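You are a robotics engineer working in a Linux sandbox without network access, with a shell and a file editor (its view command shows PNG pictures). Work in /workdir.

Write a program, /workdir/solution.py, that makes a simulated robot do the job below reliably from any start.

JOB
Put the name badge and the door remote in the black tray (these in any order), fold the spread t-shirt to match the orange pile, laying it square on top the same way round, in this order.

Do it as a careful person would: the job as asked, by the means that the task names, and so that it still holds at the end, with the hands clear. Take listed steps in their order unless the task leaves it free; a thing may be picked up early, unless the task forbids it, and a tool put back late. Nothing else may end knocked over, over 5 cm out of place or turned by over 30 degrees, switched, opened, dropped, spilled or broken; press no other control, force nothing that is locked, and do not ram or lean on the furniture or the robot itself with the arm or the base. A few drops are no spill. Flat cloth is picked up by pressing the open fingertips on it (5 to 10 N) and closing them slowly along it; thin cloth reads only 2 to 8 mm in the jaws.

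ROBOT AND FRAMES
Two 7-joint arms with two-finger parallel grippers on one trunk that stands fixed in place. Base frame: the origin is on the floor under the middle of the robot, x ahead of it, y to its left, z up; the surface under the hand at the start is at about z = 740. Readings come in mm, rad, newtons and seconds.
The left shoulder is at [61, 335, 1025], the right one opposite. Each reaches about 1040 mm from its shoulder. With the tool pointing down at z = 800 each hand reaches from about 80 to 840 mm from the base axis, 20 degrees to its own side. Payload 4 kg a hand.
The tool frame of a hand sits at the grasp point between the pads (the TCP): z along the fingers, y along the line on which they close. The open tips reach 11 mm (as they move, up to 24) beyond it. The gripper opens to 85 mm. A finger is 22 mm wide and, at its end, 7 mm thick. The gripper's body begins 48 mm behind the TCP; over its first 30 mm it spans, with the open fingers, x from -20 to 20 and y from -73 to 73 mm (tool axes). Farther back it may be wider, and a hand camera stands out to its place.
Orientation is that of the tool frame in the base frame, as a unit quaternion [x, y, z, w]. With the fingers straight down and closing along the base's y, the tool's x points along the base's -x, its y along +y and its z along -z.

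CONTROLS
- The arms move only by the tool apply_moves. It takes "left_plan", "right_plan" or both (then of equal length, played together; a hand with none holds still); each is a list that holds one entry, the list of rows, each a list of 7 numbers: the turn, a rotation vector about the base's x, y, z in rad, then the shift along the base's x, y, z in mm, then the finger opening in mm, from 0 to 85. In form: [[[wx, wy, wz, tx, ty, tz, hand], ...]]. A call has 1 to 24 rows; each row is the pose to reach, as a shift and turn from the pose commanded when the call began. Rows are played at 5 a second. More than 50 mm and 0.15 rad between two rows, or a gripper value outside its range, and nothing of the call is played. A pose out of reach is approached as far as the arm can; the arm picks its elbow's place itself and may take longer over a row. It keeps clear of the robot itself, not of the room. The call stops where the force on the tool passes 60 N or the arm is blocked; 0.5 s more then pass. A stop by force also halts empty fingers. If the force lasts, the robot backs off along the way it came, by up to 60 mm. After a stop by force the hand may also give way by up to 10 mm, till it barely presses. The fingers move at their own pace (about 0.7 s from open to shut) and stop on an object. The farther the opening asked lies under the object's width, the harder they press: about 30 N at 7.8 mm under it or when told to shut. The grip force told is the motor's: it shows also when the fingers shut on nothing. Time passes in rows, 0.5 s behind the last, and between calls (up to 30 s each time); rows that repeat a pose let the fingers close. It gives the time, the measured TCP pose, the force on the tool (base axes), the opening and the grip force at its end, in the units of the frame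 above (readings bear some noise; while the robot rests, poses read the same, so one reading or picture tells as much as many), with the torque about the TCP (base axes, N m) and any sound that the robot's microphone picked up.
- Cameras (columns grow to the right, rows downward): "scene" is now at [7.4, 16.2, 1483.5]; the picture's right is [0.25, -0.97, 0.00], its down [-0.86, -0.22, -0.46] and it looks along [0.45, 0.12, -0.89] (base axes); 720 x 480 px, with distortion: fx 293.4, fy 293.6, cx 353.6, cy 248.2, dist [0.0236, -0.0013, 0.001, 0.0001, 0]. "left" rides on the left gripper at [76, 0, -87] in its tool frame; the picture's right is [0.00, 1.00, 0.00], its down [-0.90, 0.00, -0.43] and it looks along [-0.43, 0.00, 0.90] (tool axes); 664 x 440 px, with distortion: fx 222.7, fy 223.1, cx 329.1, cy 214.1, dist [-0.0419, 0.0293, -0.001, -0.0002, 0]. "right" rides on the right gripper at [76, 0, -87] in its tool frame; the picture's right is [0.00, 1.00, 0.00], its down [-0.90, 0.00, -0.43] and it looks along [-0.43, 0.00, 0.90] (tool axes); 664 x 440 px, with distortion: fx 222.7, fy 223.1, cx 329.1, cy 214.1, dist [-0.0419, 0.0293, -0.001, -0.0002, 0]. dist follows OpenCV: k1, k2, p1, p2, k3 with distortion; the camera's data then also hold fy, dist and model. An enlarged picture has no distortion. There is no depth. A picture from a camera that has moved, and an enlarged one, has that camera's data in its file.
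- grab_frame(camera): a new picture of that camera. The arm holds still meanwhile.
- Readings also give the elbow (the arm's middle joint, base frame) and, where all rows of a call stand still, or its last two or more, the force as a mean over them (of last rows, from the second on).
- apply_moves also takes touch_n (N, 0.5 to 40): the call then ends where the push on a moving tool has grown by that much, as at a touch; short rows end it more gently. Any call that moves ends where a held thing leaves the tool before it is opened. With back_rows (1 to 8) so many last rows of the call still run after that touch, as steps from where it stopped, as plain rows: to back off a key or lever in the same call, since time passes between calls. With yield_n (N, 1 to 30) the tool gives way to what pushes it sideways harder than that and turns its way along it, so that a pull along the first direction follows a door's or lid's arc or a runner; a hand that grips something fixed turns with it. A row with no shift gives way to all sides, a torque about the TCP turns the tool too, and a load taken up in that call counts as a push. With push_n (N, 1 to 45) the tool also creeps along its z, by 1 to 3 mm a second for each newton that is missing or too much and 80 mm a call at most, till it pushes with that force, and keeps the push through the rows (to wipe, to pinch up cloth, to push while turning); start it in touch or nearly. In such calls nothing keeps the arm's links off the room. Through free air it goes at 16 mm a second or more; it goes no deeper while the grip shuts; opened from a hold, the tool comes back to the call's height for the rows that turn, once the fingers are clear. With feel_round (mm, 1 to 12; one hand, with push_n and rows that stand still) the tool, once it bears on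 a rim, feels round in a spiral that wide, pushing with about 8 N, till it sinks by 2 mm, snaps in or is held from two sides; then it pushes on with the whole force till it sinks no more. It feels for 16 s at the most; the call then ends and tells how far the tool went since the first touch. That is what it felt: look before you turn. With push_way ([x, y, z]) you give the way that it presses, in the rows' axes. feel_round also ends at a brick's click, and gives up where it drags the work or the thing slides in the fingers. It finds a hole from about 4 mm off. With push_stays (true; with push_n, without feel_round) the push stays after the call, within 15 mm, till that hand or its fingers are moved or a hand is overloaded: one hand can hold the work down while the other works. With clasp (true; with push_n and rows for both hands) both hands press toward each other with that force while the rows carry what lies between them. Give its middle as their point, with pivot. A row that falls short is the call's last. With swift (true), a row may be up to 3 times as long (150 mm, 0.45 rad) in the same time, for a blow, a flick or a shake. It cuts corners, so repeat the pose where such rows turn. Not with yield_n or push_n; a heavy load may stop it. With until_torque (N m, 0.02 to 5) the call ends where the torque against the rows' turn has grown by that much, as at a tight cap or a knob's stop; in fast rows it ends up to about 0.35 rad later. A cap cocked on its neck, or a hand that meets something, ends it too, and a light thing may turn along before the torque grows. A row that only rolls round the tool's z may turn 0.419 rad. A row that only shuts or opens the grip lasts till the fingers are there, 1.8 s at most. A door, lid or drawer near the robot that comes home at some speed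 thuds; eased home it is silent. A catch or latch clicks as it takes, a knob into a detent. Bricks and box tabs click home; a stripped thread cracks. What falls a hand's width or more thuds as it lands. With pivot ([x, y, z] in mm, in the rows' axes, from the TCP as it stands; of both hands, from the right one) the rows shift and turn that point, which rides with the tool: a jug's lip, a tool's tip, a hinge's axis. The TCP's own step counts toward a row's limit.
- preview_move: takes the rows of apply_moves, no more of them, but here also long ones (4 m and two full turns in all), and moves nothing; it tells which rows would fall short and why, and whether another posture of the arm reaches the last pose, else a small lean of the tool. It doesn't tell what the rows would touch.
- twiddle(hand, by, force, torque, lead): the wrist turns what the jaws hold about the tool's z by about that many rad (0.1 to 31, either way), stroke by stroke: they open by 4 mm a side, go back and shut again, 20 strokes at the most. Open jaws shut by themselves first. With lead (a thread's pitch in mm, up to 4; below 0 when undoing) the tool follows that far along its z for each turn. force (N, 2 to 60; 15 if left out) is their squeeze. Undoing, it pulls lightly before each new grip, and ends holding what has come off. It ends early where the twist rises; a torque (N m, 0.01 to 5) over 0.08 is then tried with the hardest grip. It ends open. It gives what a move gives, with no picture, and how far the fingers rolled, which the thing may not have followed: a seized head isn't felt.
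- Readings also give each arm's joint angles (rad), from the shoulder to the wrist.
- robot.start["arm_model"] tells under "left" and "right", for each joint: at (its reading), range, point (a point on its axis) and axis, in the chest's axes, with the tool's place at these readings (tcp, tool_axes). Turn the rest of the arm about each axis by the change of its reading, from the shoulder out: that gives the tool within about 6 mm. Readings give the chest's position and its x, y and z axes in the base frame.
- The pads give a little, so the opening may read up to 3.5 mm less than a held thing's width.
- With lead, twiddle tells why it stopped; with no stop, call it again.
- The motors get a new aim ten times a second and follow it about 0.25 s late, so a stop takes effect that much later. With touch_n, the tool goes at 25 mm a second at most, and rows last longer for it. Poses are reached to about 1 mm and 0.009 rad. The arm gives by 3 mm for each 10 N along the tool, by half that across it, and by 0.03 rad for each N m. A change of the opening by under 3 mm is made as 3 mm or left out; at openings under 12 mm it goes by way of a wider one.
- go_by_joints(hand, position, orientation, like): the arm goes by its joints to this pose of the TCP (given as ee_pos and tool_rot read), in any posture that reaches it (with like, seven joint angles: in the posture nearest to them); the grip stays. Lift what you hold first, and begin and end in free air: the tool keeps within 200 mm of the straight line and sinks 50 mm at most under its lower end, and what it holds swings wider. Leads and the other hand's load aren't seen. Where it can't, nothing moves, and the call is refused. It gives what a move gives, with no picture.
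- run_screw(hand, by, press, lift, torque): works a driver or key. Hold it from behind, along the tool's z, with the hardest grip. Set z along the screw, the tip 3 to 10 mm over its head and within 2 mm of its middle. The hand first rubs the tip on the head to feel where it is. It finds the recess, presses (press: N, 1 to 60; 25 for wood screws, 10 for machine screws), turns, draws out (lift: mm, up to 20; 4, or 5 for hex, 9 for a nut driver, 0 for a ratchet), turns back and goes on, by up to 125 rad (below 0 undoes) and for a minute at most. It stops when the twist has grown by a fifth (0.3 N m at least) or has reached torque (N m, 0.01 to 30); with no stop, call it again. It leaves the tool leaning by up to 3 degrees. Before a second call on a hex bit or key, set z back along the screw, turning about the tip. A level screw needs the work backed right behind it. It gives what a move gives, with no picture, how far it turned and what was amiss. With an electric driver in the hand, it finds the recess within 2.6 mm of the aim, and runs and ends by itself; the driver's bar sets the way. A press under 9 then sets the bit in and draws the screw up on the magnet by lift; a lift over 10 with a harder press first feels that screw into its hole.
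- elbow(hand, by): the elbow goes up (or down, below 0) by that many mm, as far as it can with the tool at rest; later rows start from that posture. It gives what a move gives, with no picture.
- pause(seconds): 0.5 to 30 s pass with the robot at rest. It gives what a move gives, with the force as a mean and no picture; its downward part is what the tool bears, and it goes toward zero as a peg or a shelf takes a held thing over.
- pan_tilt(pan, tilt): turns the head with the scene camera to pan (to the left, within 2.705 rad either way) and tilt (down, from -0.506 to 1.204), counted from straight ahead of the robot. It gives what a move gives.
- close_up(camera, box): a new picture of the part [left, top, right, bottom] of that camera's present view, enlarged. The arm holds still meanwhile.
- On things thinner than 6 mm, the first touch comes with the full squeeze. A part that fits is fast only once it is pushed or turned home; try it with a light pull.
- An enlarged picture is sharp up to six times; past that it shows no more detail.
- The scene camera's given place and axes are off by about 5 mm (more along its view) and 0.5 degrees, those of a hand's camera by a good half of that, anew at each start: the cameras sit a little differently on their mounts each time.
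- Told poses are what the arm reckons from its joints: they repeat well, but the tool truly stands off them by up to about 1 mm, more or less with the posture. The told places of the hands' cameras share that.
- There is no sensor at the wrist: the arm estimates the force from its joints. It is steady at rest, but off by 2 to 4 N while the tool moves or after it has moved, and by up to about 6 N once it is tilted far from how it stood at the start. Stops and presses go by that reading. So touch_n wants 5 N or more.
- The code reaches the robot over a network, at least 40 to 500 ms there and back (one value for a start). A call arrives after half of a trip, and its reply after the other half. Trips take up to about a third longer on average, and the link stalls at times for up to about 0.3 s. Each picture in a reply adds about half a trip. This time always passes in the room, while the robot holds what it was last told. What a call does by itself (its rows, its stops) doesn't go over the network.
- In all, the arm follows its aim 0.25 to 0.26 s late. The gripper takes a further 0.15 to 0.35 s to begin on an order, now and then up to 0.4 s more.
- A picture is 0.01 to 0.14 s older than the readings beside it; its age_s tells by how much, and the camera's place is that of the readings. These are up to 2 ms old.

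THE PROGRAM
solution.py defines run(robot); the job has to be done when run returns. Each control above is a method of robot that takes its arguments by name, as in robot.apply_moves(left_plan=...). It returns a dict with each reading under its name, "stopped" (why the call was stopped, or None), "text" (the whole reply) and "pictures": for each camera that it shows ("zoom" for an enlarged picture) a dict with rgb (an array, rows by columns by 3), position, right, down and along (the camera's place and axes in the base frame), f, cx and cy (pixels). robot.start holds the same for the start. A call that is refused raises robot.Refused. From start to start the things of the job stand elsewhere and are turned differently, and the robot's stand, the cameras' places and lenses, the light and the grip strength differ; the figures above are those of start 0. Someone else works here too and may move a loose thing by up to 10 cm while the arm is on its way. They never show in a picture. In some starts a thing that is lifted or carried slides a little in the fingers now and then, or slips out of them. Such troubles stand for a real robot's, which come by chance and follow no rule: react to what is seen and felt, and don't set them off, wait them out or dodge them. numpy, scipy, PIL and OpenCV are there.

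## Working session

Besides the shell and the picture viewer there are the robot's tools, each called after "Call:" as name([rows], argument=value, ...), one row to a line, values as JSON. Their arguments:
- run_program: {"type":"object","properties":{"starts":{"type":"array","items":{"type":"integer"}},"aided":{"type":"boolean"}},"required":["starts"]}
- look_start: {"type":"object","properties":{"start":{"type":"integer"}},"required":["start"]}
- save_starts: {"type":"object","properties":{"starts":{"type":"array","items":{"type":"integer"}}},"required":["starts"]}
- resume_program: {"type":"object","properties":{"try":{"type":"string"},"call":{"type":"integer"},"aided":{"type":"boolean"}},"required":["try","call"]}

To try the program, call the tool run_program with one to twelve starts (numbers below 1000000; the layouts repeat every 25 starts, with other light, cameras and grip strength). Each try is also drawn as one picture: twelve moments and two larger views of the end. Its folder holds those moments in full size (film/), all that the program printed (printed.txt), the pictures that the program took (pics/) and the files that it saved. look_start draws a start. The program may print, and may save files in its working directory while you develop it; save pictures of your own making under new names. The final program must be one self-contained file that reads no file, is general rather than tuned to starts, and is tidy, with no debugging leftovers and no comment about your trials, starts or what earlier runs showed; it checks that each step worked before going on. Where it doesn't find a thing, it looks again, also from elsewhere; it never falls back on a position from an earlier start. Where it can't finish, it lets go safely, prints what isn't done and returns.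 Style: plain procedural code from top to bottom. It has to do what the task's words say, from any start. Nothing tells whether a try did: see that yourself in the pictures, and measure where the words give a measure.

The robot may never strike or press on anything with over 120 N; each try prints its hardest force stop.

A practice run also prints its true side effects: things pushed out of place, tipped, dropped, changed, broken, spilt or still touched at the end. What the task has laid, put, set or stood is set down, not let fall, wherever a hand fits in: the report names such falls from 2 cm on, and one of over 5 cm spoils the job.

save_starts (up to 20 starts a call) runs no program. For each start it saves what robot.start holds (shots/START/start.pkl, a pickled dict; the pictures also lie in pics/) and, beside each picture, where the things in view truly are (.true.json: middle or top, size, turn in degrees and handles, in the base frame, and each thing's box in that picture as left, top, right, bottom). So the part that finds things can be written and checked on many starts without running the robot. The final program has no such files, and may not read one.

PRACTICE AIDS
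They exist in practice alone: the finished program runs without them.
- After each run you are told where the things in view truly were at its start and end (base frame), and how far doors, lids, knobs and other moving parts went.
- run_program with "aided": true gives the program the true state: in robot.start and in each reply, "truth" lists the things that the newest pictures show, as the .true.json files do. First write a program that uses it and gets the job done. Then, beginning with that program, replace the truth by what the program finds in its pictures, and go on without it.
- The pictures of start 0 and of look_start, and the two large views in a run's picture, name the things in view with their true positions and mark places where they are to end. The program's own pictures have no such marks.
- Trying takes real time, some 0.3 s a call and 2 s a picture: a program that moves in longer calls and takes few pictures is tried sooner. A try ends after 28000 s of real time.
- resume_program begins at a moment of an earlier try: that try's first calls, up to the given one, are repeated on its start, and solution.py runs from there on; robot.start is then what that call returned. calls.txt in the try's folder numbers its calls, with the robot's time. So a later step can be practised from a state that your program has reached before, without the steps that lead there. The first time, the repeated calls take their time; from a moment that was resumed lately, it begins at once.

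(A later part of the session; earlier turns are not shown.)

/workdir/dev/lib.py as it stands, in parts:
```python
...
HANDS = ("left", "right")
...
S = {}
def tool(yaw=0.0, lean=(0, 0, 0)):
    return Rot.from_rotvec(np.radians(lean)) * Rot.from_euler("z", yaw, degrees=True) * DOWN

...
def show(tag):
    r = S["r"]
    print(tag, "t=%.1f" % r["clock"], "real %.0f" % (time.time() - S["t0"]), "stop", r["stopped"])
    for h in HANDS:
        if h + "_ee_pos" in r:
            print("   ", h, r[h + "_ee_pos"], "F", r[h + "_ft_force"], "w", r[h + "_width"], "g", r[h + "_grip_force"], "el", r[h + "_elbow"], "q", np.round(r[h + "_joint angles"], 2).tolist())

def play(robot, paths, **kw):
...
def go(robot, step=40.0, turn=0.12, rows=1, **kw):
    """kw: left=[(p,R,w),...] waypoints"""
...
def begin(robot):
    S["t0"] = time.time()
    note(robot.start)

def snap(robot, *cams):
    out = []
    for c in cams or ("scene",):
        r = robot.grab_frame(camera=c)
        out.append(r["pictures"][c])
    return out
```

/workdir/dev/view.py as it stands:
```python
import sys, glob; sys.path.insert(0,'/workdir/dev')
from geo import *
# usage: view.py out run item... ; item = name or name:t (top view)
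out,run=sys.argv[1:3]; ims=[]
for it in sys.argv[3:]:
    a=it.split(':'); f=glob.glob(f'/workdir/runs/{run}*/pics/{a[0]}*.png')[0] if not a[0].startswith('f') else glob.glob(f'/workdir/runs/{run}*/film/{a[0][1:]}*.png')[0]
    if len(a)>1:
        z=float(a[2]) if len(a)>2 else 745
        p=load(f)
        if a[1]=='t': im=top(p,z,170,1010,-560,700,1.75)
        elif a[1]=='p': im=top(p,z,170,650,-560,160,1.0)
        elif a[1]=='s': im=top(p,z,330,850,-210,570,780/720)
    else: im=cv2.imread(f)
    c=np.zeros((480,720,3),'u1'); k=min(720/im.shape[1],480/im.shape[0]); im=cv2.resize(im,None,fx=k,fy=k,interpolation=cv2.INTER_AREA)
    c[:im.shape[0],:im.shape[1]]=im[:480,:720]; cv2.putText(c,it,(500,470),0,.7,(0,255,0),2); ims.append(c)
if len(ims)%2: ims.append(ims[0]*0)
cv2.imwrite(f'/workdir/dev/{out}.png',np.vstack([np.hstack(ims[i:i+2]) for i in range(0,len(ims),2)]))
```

View /workdir/dev/v.png

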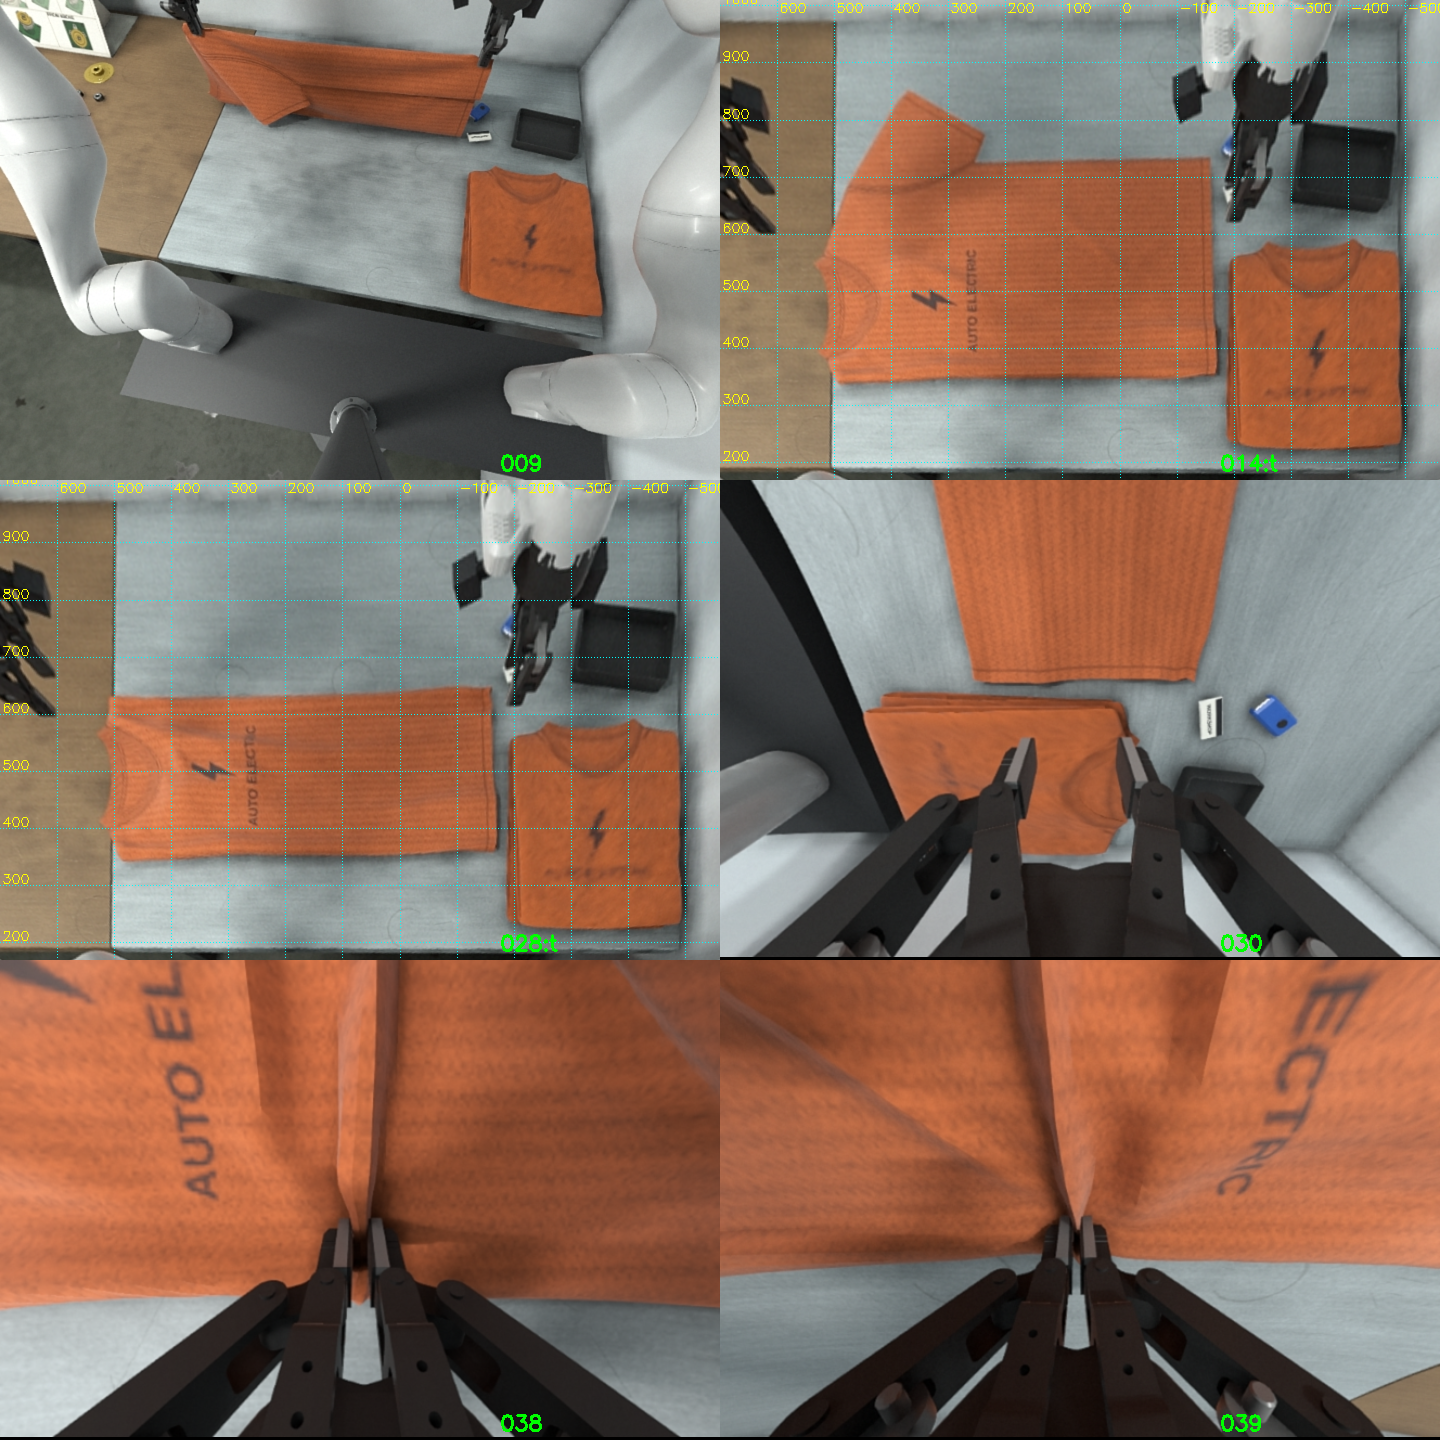

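View /workdir/dev/w.png

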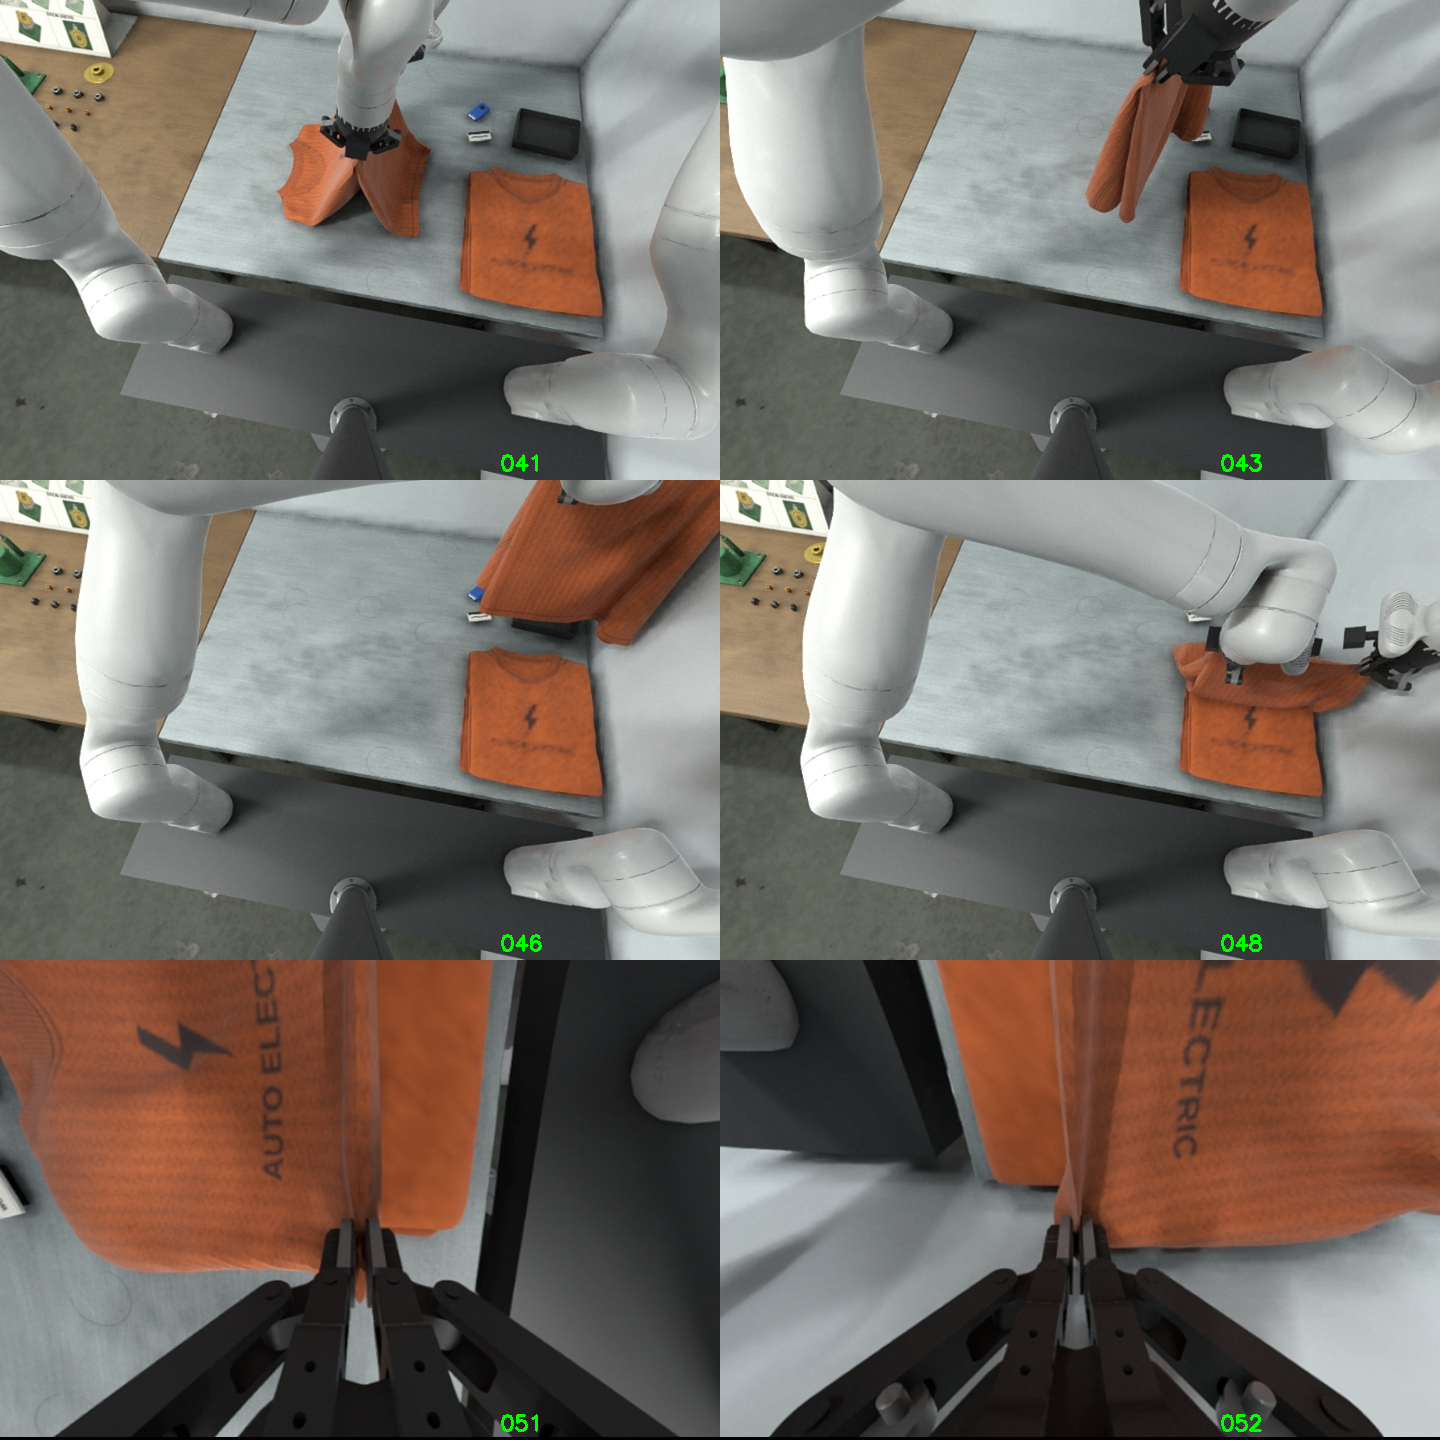

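```bash
cd /workdir; python3 dev/view.py v 004 059:p:790 060:p:790 000_scene:p:779 055
```

```text
(no output)
```

View /workdir/dev/v.png

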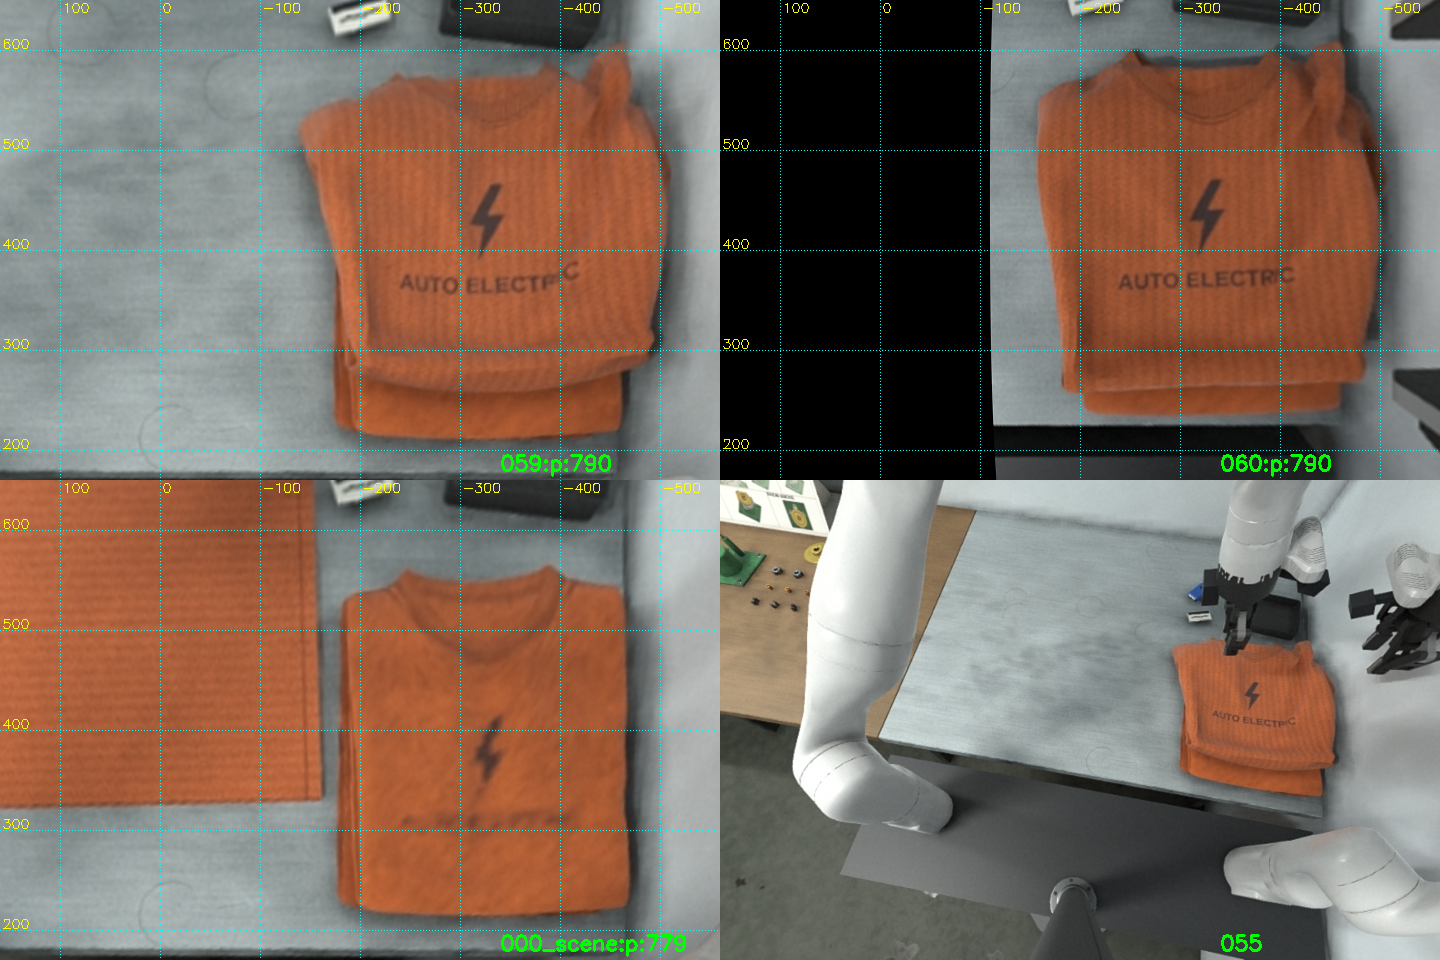

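```bash
cd /workdir; cat > dev/e3.py <<'E'
def grip(c, z, th, off, yaw, rx, ry, w):
    """hand whose fingertip is at c + off (heading frame); rx: wrist toward +y, ry: wrist toward -x (heading frame)"""
    H=Rot.from_euler("z",th,degrees=True)
    return H, np.array([*c,z])+H.apply([*off,0])
def waist(c, z, th, phl, phr, w):
    out={}
    for h,off,a,ph in (("left",190,10,phl),("right",-170,33,phr)):
        H=Rot.from_euler("z",th,degrees=True)
        R=H*Rot.from_euler("y",-ph,degrees=True)*Rot.from_euler("x",-a,degrees=True)*tool(90)
        tip=np.array([*c,z+11*np.sin(np.radians(a))])+H.apply([0,off,0])
        out[h]=(tip-R.apply([0,0,23]),R,w)
    return out
def side(c, z, th, al, ar, w, half=138):
    out={}
    for h,off,a,yaw in (("left",half,al,0),("right",-half,ar,180)):
        H=Rot.from_euler("z",th,degrees=True)
        R=H*Rot.from_euler("x",-a,degrees=True)*tool(yaw)
        tip=np.array([*c,z])+H.apply([off,0,0])
        out[h]=(tip-R.apply([0,0,23]),R,w)
    return out
def many(f,*ws):
    ws=[f(*a) for a in ws]
    return {h:[w[h] for w in ws] for h in HANDS}
def pinch(robot):
    go(robot, rows=6, left=(None, None, None), right=(None, None, None), push_n=7, push_way=[0,0,-1]); show("press")
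    go(robot, rows=14, left=(None, None, 0), right=(None, None, 0), push_n=7, push_way=[0,0,-1]); show("pinch")
def run(robot):
    begin(robot)
    c = np.array([592.7, 163.4])
    go(robot, left=((420, 250, 1000), tool(100), 45), right=((550, -250, 1000), tool(100), 45))
    go(robot, step=45, **many(waist, (c, 850, 91.5, 0, 0, 45), (c, 746, 91.5, 0, 0, 45))); show("above")
    pinch(robot)
    snap(robot, "scene")
    go(robot, step=22, **many(waist, ((585,160),900,91.5,0,15,0))); show("half up")
    snap(robot, "scene")
    go(robot, step=22, **many(waist, ((570,150),1095,91.5,0,35,0))); show("up")
    snap(robot, "scene")
    go(robot, step=20, **many(waist, ((570,30),950,91.5,0,25,0))); show("half down")
    snap(robot, "scene")
    go(robot, step=20, **many(waist, ((570,-130),755,91.5,0,10,0))); show("down")
    go(robot, left=(None, None, 40), right=(None, None, 40))
    go(robot, step=45, **many(waist, ((570,-130),900,91.5,0,10,40)))
    go(robot, step=45, left=((450, 350, 1000), tool(91.5), 70), right=((450, -280, 1000), tool(271.5), 70)); show("away")
    snap(robot, "scene", "left", "right")
E
cat dev/lib.py dev/e3.py > solution.py
```

```text
(no output)
```

Call:
run_program(starts=[3], aided=true)

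```text
start 3: the program ran to its end; ended at 41 s after 18 calls; force stops 0; side effects: none; picture: runs/005_start3/film.png
truly, at the start (base frame, mm): name badge middle [645.0, -240.0, 746.0], turned -94.0 degrees; black tray top [679.0, -370.0, 744.0], turned -89.0 degrees; door remote middle [758.0, -209.0, 748.0], turned -33.0 degrees; orange t-shirt middle [592.0, 205.0, 742.0], its own corners (two of the hem, then the upper outer ends) [[353.0, -168.0, 742.0], [850.0, -155.0, 742.0], [949.0, 397.0, 741.0], [225.0, 378.0, 741.0]], the middle of its top edge [583.0, 519.0, 742.0], 100% lying open; black tray middle [679.0, -370.0, 754.0], turned -89.0 degrees; folded orange t-shirt middle [406.0, -329.0, 769.0], turned -89.0 degrees; folded orange t-shirt middle [411.0, -322.0, 750.0], turned -91.0 degrees
truly, at the end (base frame, mm): name badge middle [645.0, -240.0, 746.0], turned -94.0 degrees; black tray top [679.0, -370.0, 744.0], turned -89.0 degrees; door remote middle [758.0, -209.0, 748.0], turned -33.0 degrees; orange t-shirt middle [566.0, -4.0, 751.0], its own corners (two of the hem, then the upper outer ends) [[330.0, 52.0, 742.0], [739.0, 102.0, 742.0], [771.0, 70.0, 741.0], [340.0, 51.0, 758.0]], the middle of its top edge [555.0, 154.0, 742.0], 45% lying open; folded orange t-shirt middle [406.0, -329.0, 769.0], turned -89.0 degrees; folded orange t-shirt middle [411.0, -322.0, 750.0], turned -91.0 degrees; black tray middle [679.0, -370.0, 754.0], turned -89.0 degrees
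above t=7.5 real 7 stop None
    left [397.9, 158.4, 770.4] F [-0.2, 1.7, 0.3] w 45.2 g 0.0 el [256.1, 199.9, 1373.9] q [0.61, 0.59, 0.09, 2.24, 0.29, 0.18, -0.85]
    right [750.7, 168.1, 773.0] F [0.4, 0.9, 1.2] w 45.6 g 0.0 el [336.1, -22.0, 1100.8] q [0.86, 1.38, 0.53, 0.46, -0.14, 0.91, -0.78]
press t=9.4 real 19 stop None
    left [398.4, 158.0, 765.3] F [-1.0, 2.0, 7.1] w 45.6 g 1.0 el [258.8, 195.0, 1370.0] q [0.62, 0.61, 0.1, 2.24, 0.29, 0.15, -0.85]
    right [749.9, 167.8, 766.5] F [-0.8, -0.4, 6.2] w 45.6 g 0.4 el [336.9, -20.9, 1097.1] q [0.86, 1.39, 0.53, 0.46, -0.14, 0.9, -0.78]
pinch t=18.5 real 84 stop None
    left [398.8, 158.6, 767.5] F [-0.4, 2.8, 6.5] w 4.2 g 9.9 el [258.0, 197.0, 1372.0] q [0.61, 0.6, 0.09, 2.24, 0.29, 0.16, -0.84]
    right [751.2, 168.2, 768.2] F [1.1, -0.4, 6.2] w 3.4 g 10.1 el [336.9, -20.8, 1096.0] q [0.85, 1.39, 0.53, 0.45, -0.13, 0.91, -0.78]
half up t=21.8 real 105 stop None
    left [390.7, 154.0, 921.0] F [-0.6, 0.3, -0.7] w 4.2 g 10.0 el [145.0, 286.9, 1435.0] q [0.53, 0.23, -0.04, 2.07, 0.16, 0.71, -0.72]
    right [741.0, 158.0, 917.8] F [1.7, 0.1, 0.0] w 3.4 g 9.7 el [315.0, -73.1, 1239.9] q [0.8, 1.03, 0.38, 0.8, -0.22, 0.74, -0.64]
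up t=25.6 real 128 stop None
    left [375.6, 145.8, 1119.2] F [0.6, 0.8, -2.1] w 4.2 g 10.3 el [68.8, 331.1, 1445.7] q [0.53, 0.02, -0.08, 1.62, 0.1, 1.36, -0.65]
    right [728.4, 143.1, 1116.8] F [1.1, -0.4, 0.0] w 3.4 g 9.4 el [291.1, -166.9, 1336.1] q [0.64, 0.74, 0.18, 0.87, -0.38, 0.77, -0.55]
half down t=28.6 real 146 stop None
    left [376.5, 24.1, 974.6] F [-0.5, 1.1, -0.7] w 4.2 g 10.5 el [159.8, 248.1, 1425.1] q [0.73, 0.32, -0.17, 1.74, 0.22, 1.0, -1.03]
    right [727.0, 25.2, 973.2] F [1.8, 0.1, 1.4] w 3.4 g 9.8 el [303.1, -207.0, 1345.0] q [0.49, 0.7, 0.08, 1.32, -0.38, 0.44, -0.26]
down t=32.1 real 169 stop None
    left [375.9, -134.5, 779.5] F [0.6, 1.2, -0.4] w 4.2 g 10.4 el [232.0, 68.1, 1305.1] q [1.01, 0.84, -0.08, 1.52, 0.32, 0.73, -1.32]
    right [728.1, -128.4, 780.0] F [1.3, 0.7, 1.6] w 3.4 g 10.0 el [377.0, -234.9, 1284.0] q [0.31, 0.91, 0.03, 1.58, -0.28, 0.06, -0.05]
away t=39.8 real 189 stop None
    left [449.5, 349.4, 1000.5] F [-0.6, 0.6, -0.7] w 70.7 g 0.1 el [161.0, 395.1, 1428.0] q [-0.51, 0.3, -0.6, 1.72, 0.17, 1.18, 1.42]
    right [450.4, -280.3, 1000.1] F [0.2, -0.2, -0.1] w 71.4 g 0.2 el [167.0, -346.0, 1432.1] q [-0.09, 0.26, -0.28, 1.72, 0.08, 1.17, 1.39]
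```

```bash
cd /workdir; ls runs/005_start3/pics | grep png | tr '\n' ' '; cat > dev/last.py <<'E'
import sys,glob,os,subprocess
run=sys.argv[1]; fs=sorted(os.path.basename(f)[:-4] for f in glob.glob(f'/workdir/runs/{run}*/pics/*.png') if not os.path.basename(f).startswith('000'))
sel=eval(sys.argv[2]); items=[]
for s in sel:
    if isinstance(s,int): items.append(fs[s])
    else: items.append(fs[s[0]]+':'+s[1])
subprocess.run(['python3','/workdir/dev/view.py',sys.argv[3] if len(sys.argv)>3 else 'v',run,*items]); print(fs)
E
python3 dev/last.py 005 "[0,1,2,3,(4,'t'),5]"
```

```text
000_left.png 000_right.png 000_scene.png 007_scene.png 009_scene.png 011_scene.png 013_scene.png 020_scene.png 021_left.png 022_right.png ['007_scene', '009_scene', '011_scene', '013_scene', '020_scene', '021_left', '022_right']
```

View /workdir/dev/v.png

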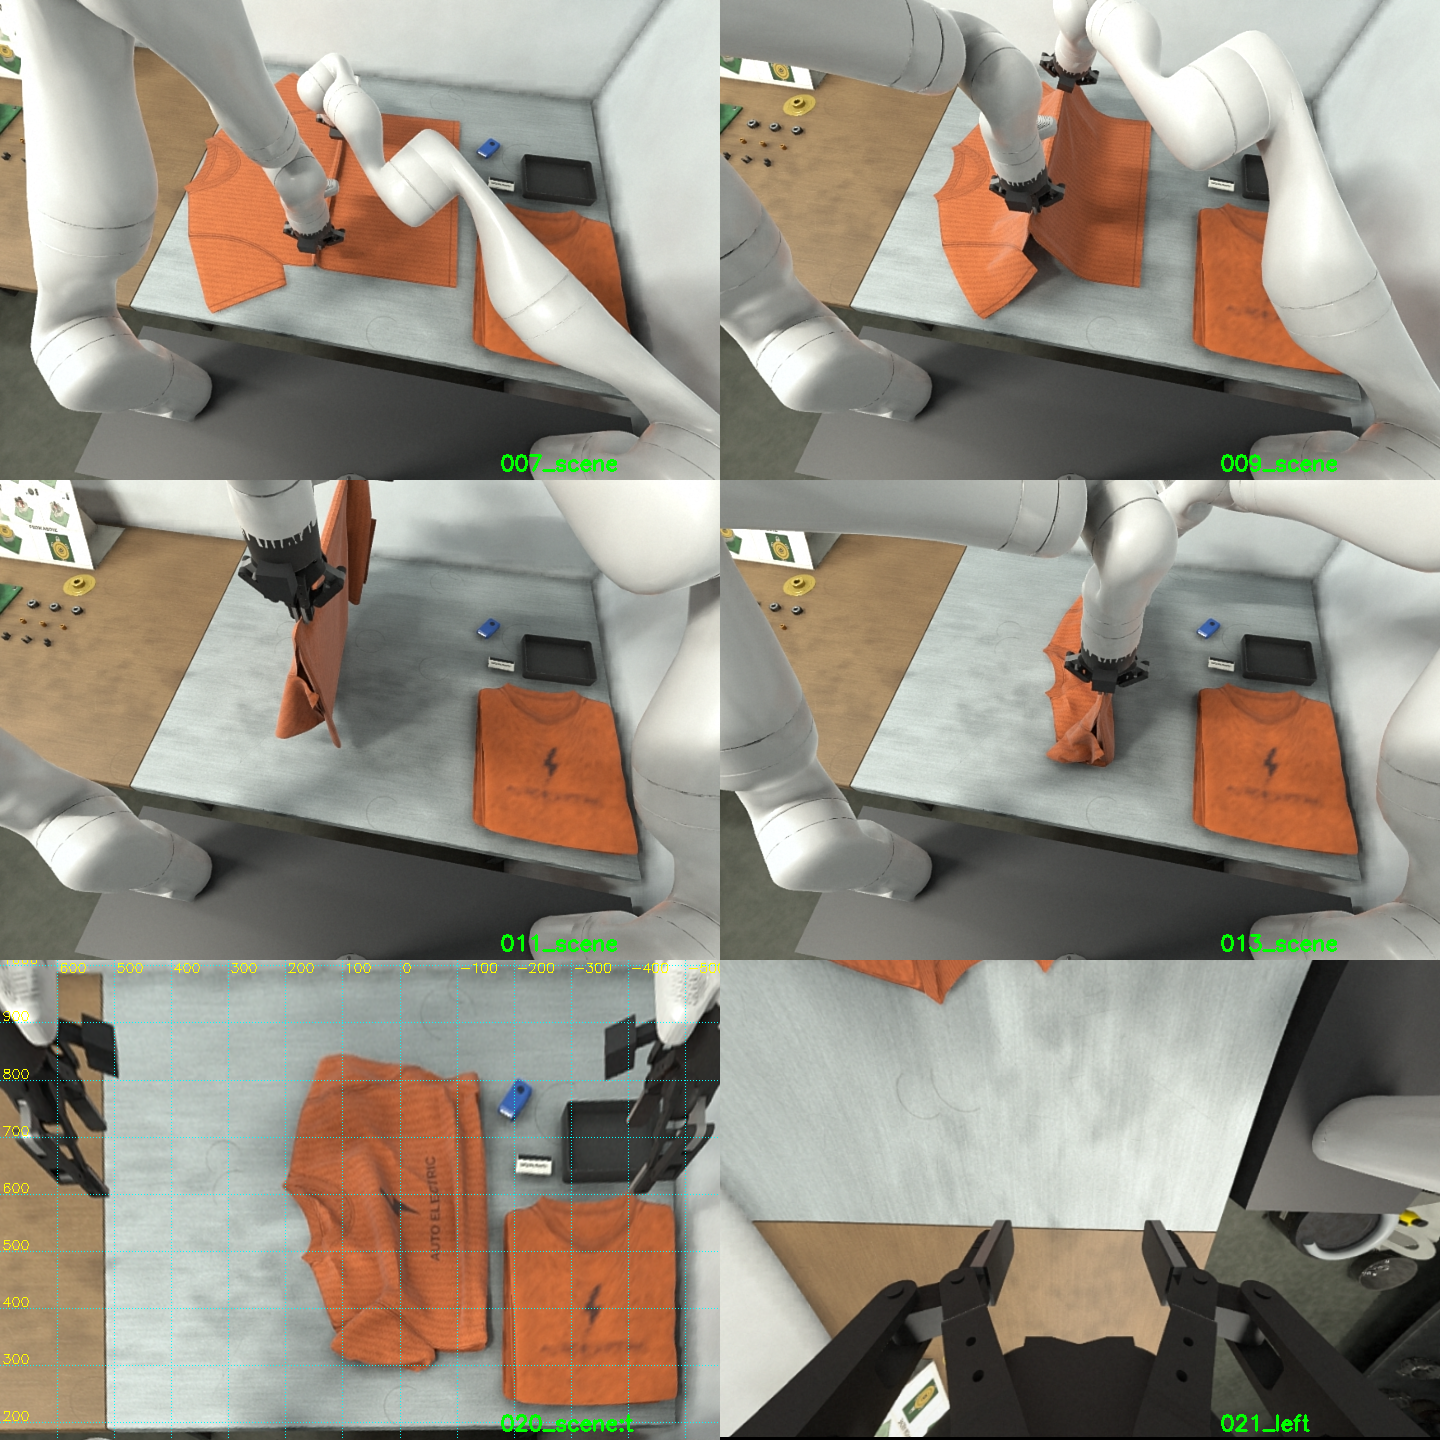

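```bash
cd /workdir; cat >> dev/lib.py <<'E'

def at(tip, yaw, wrist=(0, 0), w=None):
    """pose whose closed fingertips are at tip; wrist = lean (deg) of the wrist toward +x, +y"""
    R = Rot.from_rotvec(np.radians([-wrist[1], wrist[0], 0])) * tool(yaw)
    return (np.array(tip, float) - R.apply([0, 0, 23]), R, w)

def pinch(robot, hands=HANDS, n=7, rate=4.0):
    kw = dict(push_n=n, push_way=[0, 0, -1])
    go(robot, rows=5, **{h: (None, None, None) for h in hands}, **kw); show("press")
    k = int(round((S[hands[0]][2] - 8) / rate))
    paths = {h: [(S[h][0] + (0, 0, -0.01 * (i + 1)), S[h][1], w) for i, w in enumerate([*np.linspace(S[h][2], 8, k + 1)[1:], 0, 0, 0])] for h in hands}
    play(robot, paths, **kw); show("pinch")

def shirt(r):
    for t in r.get("truth", []):
        if t["name"] == "orange t-shirt":
            print("truth", t["own_corners"], t["neck"], t["top_z"])
            return t
E
cat > dev/e4.py <<'E'
O = np.array([601.5, -161.5]); U = np.array([-0.027, 0.9996]); V = np.array([0.9996, 0.027])
def P(u, v, z): return np.array([*(O + u * U + v * V), z])
def pair(*a):
    return dict(left=[at(P(630, v, z), 91.5, (l, 0), w) for v, z, l, w in a], right=[at(P(20, v, z), 91.5, (l, 0), w) for v, z, l, w in a])
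def run(robot):
    begin(robot)
    go(robot, **pair((143, 850, -10, 45), (143, 746, 0, 45))); show("above")
    pinch(robot)
    go(robot, step=25, **pair((130, 900, -15, 0), (150, 1150, -45, 0), (190, 1280, -65, 0), (270, 1280, -70, 0))); show("top")
    snap(robot, "scene")
    go(robot, step=22, **pair((190, 1235, -60, 0), (-50, 1000, -30, 0))); show("half")
    snap(robot, "scene")
    go(robot, step=22, **pair((-280, 780, 0, 0), (-305, 755, 0, 0))); show("down")
    go(robot, left=(None, None, 40), right=(None, None, 40))
    go(robot, step=45, **pair((-305, 850, 0, 45), (-50, 950, 0, 45))); show("up")
    t = shirt(robot.grab_frame(camera="scene"))
    hem = np.array(t["own_corners"][0][:2]); tip = np.array(t["own_corners"][3][:2])
    vf = -305 - 22 + 286
    gl = tip - 37 * V - 30 * U; gr = hem - 25 * V + 20 * U
    rl = (gl - O) @ V - vf; rr = (gr - O) @ V - vf
    print("radii", rl, rr)
    go(robot, step=45, left=[at([*gl, 850], 91.5, (-10, 0), 45), at([*gl, 746], 91.5, (0, 0), 45)], right=[at([*gr, 850], 91.5, (-10, 0), 45), at([*gr, 746], 91.5, (0, 0), 45)]); show("above")
    pinch(robot)
    ways = {}
    for h, g, r in (("left", gl, rl), ("right", gr, rr)):
        c = g - (r - 21) * V; r = r - 21
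        ways[h] = [at([*(c + r * np.cos(a) * V), 745 + 0.75 * r * np.sin(a) + 12 * a / np.pi], 91.5, (-40 * a / np.pi, 0), 0) for a in np.linspace(0, np.pi, 9)[1:]]
    go(robot, step=22, **ways); show("over")
    snap(robot, "scene")
    go(robot, left=(None, None, 40), right=(None, None, 40))
    go(robot, step=45, **{h: (S[h][0] + (-40, 0, 100), None, 45) for h in HANDS})
    go(robot, step=45, **pair((-150, 1000, 0, 45))); show("up")
    t = shirt(robot.grab_frame(camera="scene"))
    snap(robot, "right")
E
cat dev/lib.py dev/e4.py > solution.py
```

```text
(no output)
```

Call:
run_program(starts=[3], aided=true)

```text
start 3: the program ran to its end; ended at 61 s after 22 calls; force stops 0; side effects: none; picture: runs/006_start3/film.png
truly, at the start (base frame, mm): name badge middle [645.0, -240.0, 746.0], turned -94.0 degrees; black tray top [679.0, -370.0, 744.0], turned -89.0 degrees; door remote middle [758.0, -209.0, 748.0], turned -33.0 degrees; orange t-shirt middle [592.0, 205.0, 742.0], its own corners (two of the hem, then the upper outer ends) [[353.0, -168.0, 742.0], [850.0, -155.0, 742.0], [949.0, 397.0, 741.0], [225.0, 378.0, 741.0]], the middle of its top edge [583.0, 519.0, 742.0], 100% lying open; black tray middle [679.0, -370.0, 754.0], turned -89.0 degrees; folded orange t-shirt middle [406.0, -329.0, 769.0], turned -89.0 degrees; folded orange t-shirt middle [411.0, -322.0, 750.0], turned -91.0 degrees
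truly, at the end (base frame, mm): name badge middle [645.0, -240.0, 746.0], turned -94.0 degrees; black tray top [679.0, -370.0, 744.0], turned -89.0 degrees; door remote middle [758.0, -209.0, 748.0], turned -33.0 degrees; orange t-shirt middle [432.0, 197.0, 747.0], its own corners (two of the hem, then the upper outer ends) [[557.0, -160.0, 754.0], [395.0, -167.0, 756.0], [493.0, 384.0, 745.0], [481.0, 366.0, 762.0]], the middle of its top edge [414.0, 502.0, 743.0], 56% lying open; folded orange t-shirt middle [406.0, -329.0, 769.0], turned -89.0 degrees; folded orange t-shirt middle [411.0, -322.0, 750.0], turned -91.0 degrees; black tray middle [679.0, -370.0, 754.0], turned -89.0 degrees
0.0, -189.2, 1418.8] q [1.35, 0.34, 1.11, 1.86, -0.24, 0.62, -1.74]
down t=31.8 real 197 stop None
    left [279.9, 459.8, 778.4] F [-0.5, -0.3, -1.1] w 2.7 g 26.5 el [214.1, 456.1, 1395.1] q [-0.66, 0.5, -0.16, 2.46, 0.36, 0.2, 1.71]
    right [296.0, -150.8, 778.1] F [1.5, 0.2, 0.0] w 3.4 g 23.8 el [176.9, -135.0, 1379.0] q [1.06, 0.56, 0.55, 2.36, -0.78, 0.4, -1.39]
up t=36.0 real 216 stop None
    left [534.9, 466.0, 972.8] F [-0.6, 0.8, 0.0] w 44.8 g 0.2 el [241.0, 437.0, 1389.0] q [-0.51, 0.53, -0.36, 1.43, 0.19, 1.22, 1.66]
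    right [551.6, -142.2, 972.1] F [-1.2, 0.5, -0.3] w 44.8 g 0.2 el [245.8, -145.1, 1354.1] q [0.81, 0.66, 0.82, 1.33, -0.48, 1.35, -1.54]
truth [[646.0, -160.0, 742.0], [379.0, -166.0, 755.0], [484.0, 388.0, 745.0], [744.0, 373.0, 741.0]] [406.0, 507.0, 743.0] 769.0
radii 160.87712108 60.52447100000003
above t=38.9 real 221 stop None
    left [707.0, 343.2, 768.2] F [-1.2, 0.1, -0.7] w 45.2 g 0.0 el [428.9, 385.9, 1219.9] q [-0.13, 1.09, -0.28, 0.98, 0.28, 1.09, 1.41]
    right [620.5, -140.7, 768.8] F [-1.2, 0.2, -0.3] w 44.8 g 0.0 el [351.0, -116.0, 1240.0] q [0.65, 1.02, 0.67, 1.3, -0.66, 1.04, -1.43]
press t=40.5 real 232 stop None
    left [707.4, 343.2, 764.0] F [-3.1, 0.6, 7.1] w 45.6 g 1.1 el [430.0, 385.9, 1218.2] q [-0.13, 1.1, -0.28, 0.99, 0.29, 1.08, 1.4]
    right [620.3, -140.5, 764.5] F [-2.0, -0.2, 7.0] w 44.8 g 0.5 el [352.0, -115.2, 1238.1] q [0.65, 1.03, 0.67, 1.3, -0.66, 1.03, -1.43]
pinch t=50.0 real 307 stop None
    left [708.6, 342.9, 766.3] F [-0.5, 1.8, 6.1] w 4.2 g 4.8 el [429.1, 386.0, 1217.9] q [-0.14, 1.1, -0.28, 0.98, 0.28, 1.09, 1.41]
    right [621.3, -140.0, 766.6] F [-2.6, -0.6, 7.4] w 8.4 g 2.9 el [353.0, -117.1, 1238.9] q [0.65, 1.03, 0.66, 1.29, -0.66, 1.04, -1.43]
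over t=54.8 real 347 stop None
    left [449.1, 335.7, 835.3] F [0.2, 1.5, -0.4] w 4.2 g 3.7 el [229.0, 330.1, 1410.1] q [0.03, 0.41, 0.07, 2.53, 0.1, -0.33, 1.46]
    right [536.9, -143.6, 787.4] F [1.4, 0.9, 0.9] w 4.2 g 19.8 el [278.2, -173.1, 1349.1] q [0.65, 0.69, 0.15, 2.14, -0.84, -0.25, -1.23]
up t=60.7 real 373 stop None
    left [434.1, 464.4, 1022.7] F [-1.1, 0.4, -0.7] w 46.0 g 0.0 el [153.1, 369.0, 1433.0] q [-0.34, 0.24, 0.01, 1.66, -0.01, 1.24, 1.9]
    right [450.8, -145.8, 1023.1] F [-0.1, -0.9, -0.7] w 46.0 g 0.0 el [150.9, -198.0, 1414.0] q [1.01, 0.38, 0.82, 1.57, -0.28, 1.32, -1.7]
truth [[557.0, -160.0, 754.0], [395.0, -167.0, 756.0], [493.0, 384.0, 745.0], [481.0, 366.0, 762.0]] [414.0, 502.0, 743.0] 786.0
```

```bash
cd /workdir; head -16 runs/006_start3/printed.txt; cat runs/006_start3/calls.txt | tr '\n' ';'; python3 dev/last.py 006 "[0,1,(2,'t'),3,(4,'t'),5]"
```

```text
above t=4.1 real 4 stop None
    left [727.5, 471.8, 769.4] F [-1.2, -0.3, -0.9] w 44.8 g 0.0 el [433.1, 441.0, 1184.9] q [-0.28, 1.18, -0.2, 0.75, 0.2, 1.22, 1.67]
    right [743.3, -137.8, 769.4] F [-0.2, 0.3, 1.0] w 45.2 g 0.1 el [434.9, -172.1, 1132.1] q [0.41, 1.3, 0.66, 0.53, -0.64, 1.41, -1.64]
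press t=5.8 real 11 stop None
    left [727.9, 471.8, 763.6] F [-2.8, -0.2, 7.7] w 45.6 g 1.2 el [434.1, 440.9, 1181.9] q [-0.27, 1.19, -0.2, 0.75, 0.2, 1.21, 1.67]
    right [743.6, -137.8, 764.3] F [-0.1, -0.7, 6.6] w 45.2 g 0.2 el [435.0, -172.1, 1131.1] q [0.42, 1.31, 0.66, 0.54, -0.64, 1.4, -1.64]
pinch t=15.6 real 84 stop None
    left [729.2, 471.7, 766.4] F [-0.7, 0.3, 6.3] w 3.0 g 26.8 el [433.9, 439.9, 1182.0] q [-0.27, 1.19, -0.2, 0.74, 0.2, 1.22, 1.67]
    right [744.8, -136.9, 766.7] F [-0.1, -0.1, 6.7] w 8.4 g 3.5 el [435.9, -172.9, 1130.1] q [0.41, 1.31, 0.65, 0.52, -0.64, 1.41, -1.64]
top t=22.5 real 136 stop None
    left [832.6, 475.6, 1288.5] F [1.1, -0.3, -0.7] w 3.0 g 26.9 el [230.0, 445.2, 1392.2] q [-0.56, 0.52, -0.5, 1.1, -0.05, 0.38, 1.86]
    right [849.8, -133.5, 1287.5] F [1.8, 1.3, -1.2] w 4.2 g 24.3 el [248.0, -148.1, 1353.8] q [0.8, 0.66, 0.96, 1.0, -0.46, 0.49, -1.62]
half t=27.5 real 166 stop None
    left [522.3, 466.9, 1019.1] F [-0.1, 0.1, -0.8] w 3.0 g 27.0 el [101.0, 395.9, 1438.0] q [-0.93, 0.19, -0.59, 1.92, -0.15, 0.58, 2.02]
    right [538.7, -143.2, 1020.9] F [2.1, 1.0, 0.1] w 4.2 g 24.2 el [100.0, -189.2, 1418.8] q [1.35, 0.34, 1.11, 1.86, -0.24, 0.62, -1.74]
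down t=31.8 real 197 stop None
1 4.1 s apply_moves;2 5.8 s apply_moves;3 15.6 s apply_moves;4 21.2 s apply_moves;5 22.5 s apply_moves;6 22.7 s grab_frame;7 27.5 s apply_moves;8 27.7 s grab_frame;9 31.8 s apply_moves;10 33.3 s apply_moves;11 36.0 s apply_moves;12 36.1 s grab_frame;13 38.9 s apply_moves;14 40.5 s apply_moves;15 50.0 s apply_moves;16 54.8 s apply_moves;17 54.9 s grab_frame;18 56.7 s apply_moves;19 58.8 s apply_moves;20 60.7 s apply_moves;21 60.9 s grab_frame;22 61.1 s grab_frame;['009_scene', '011_scene', '016_scene', '022_scene', '027_scene', '028_right']
```

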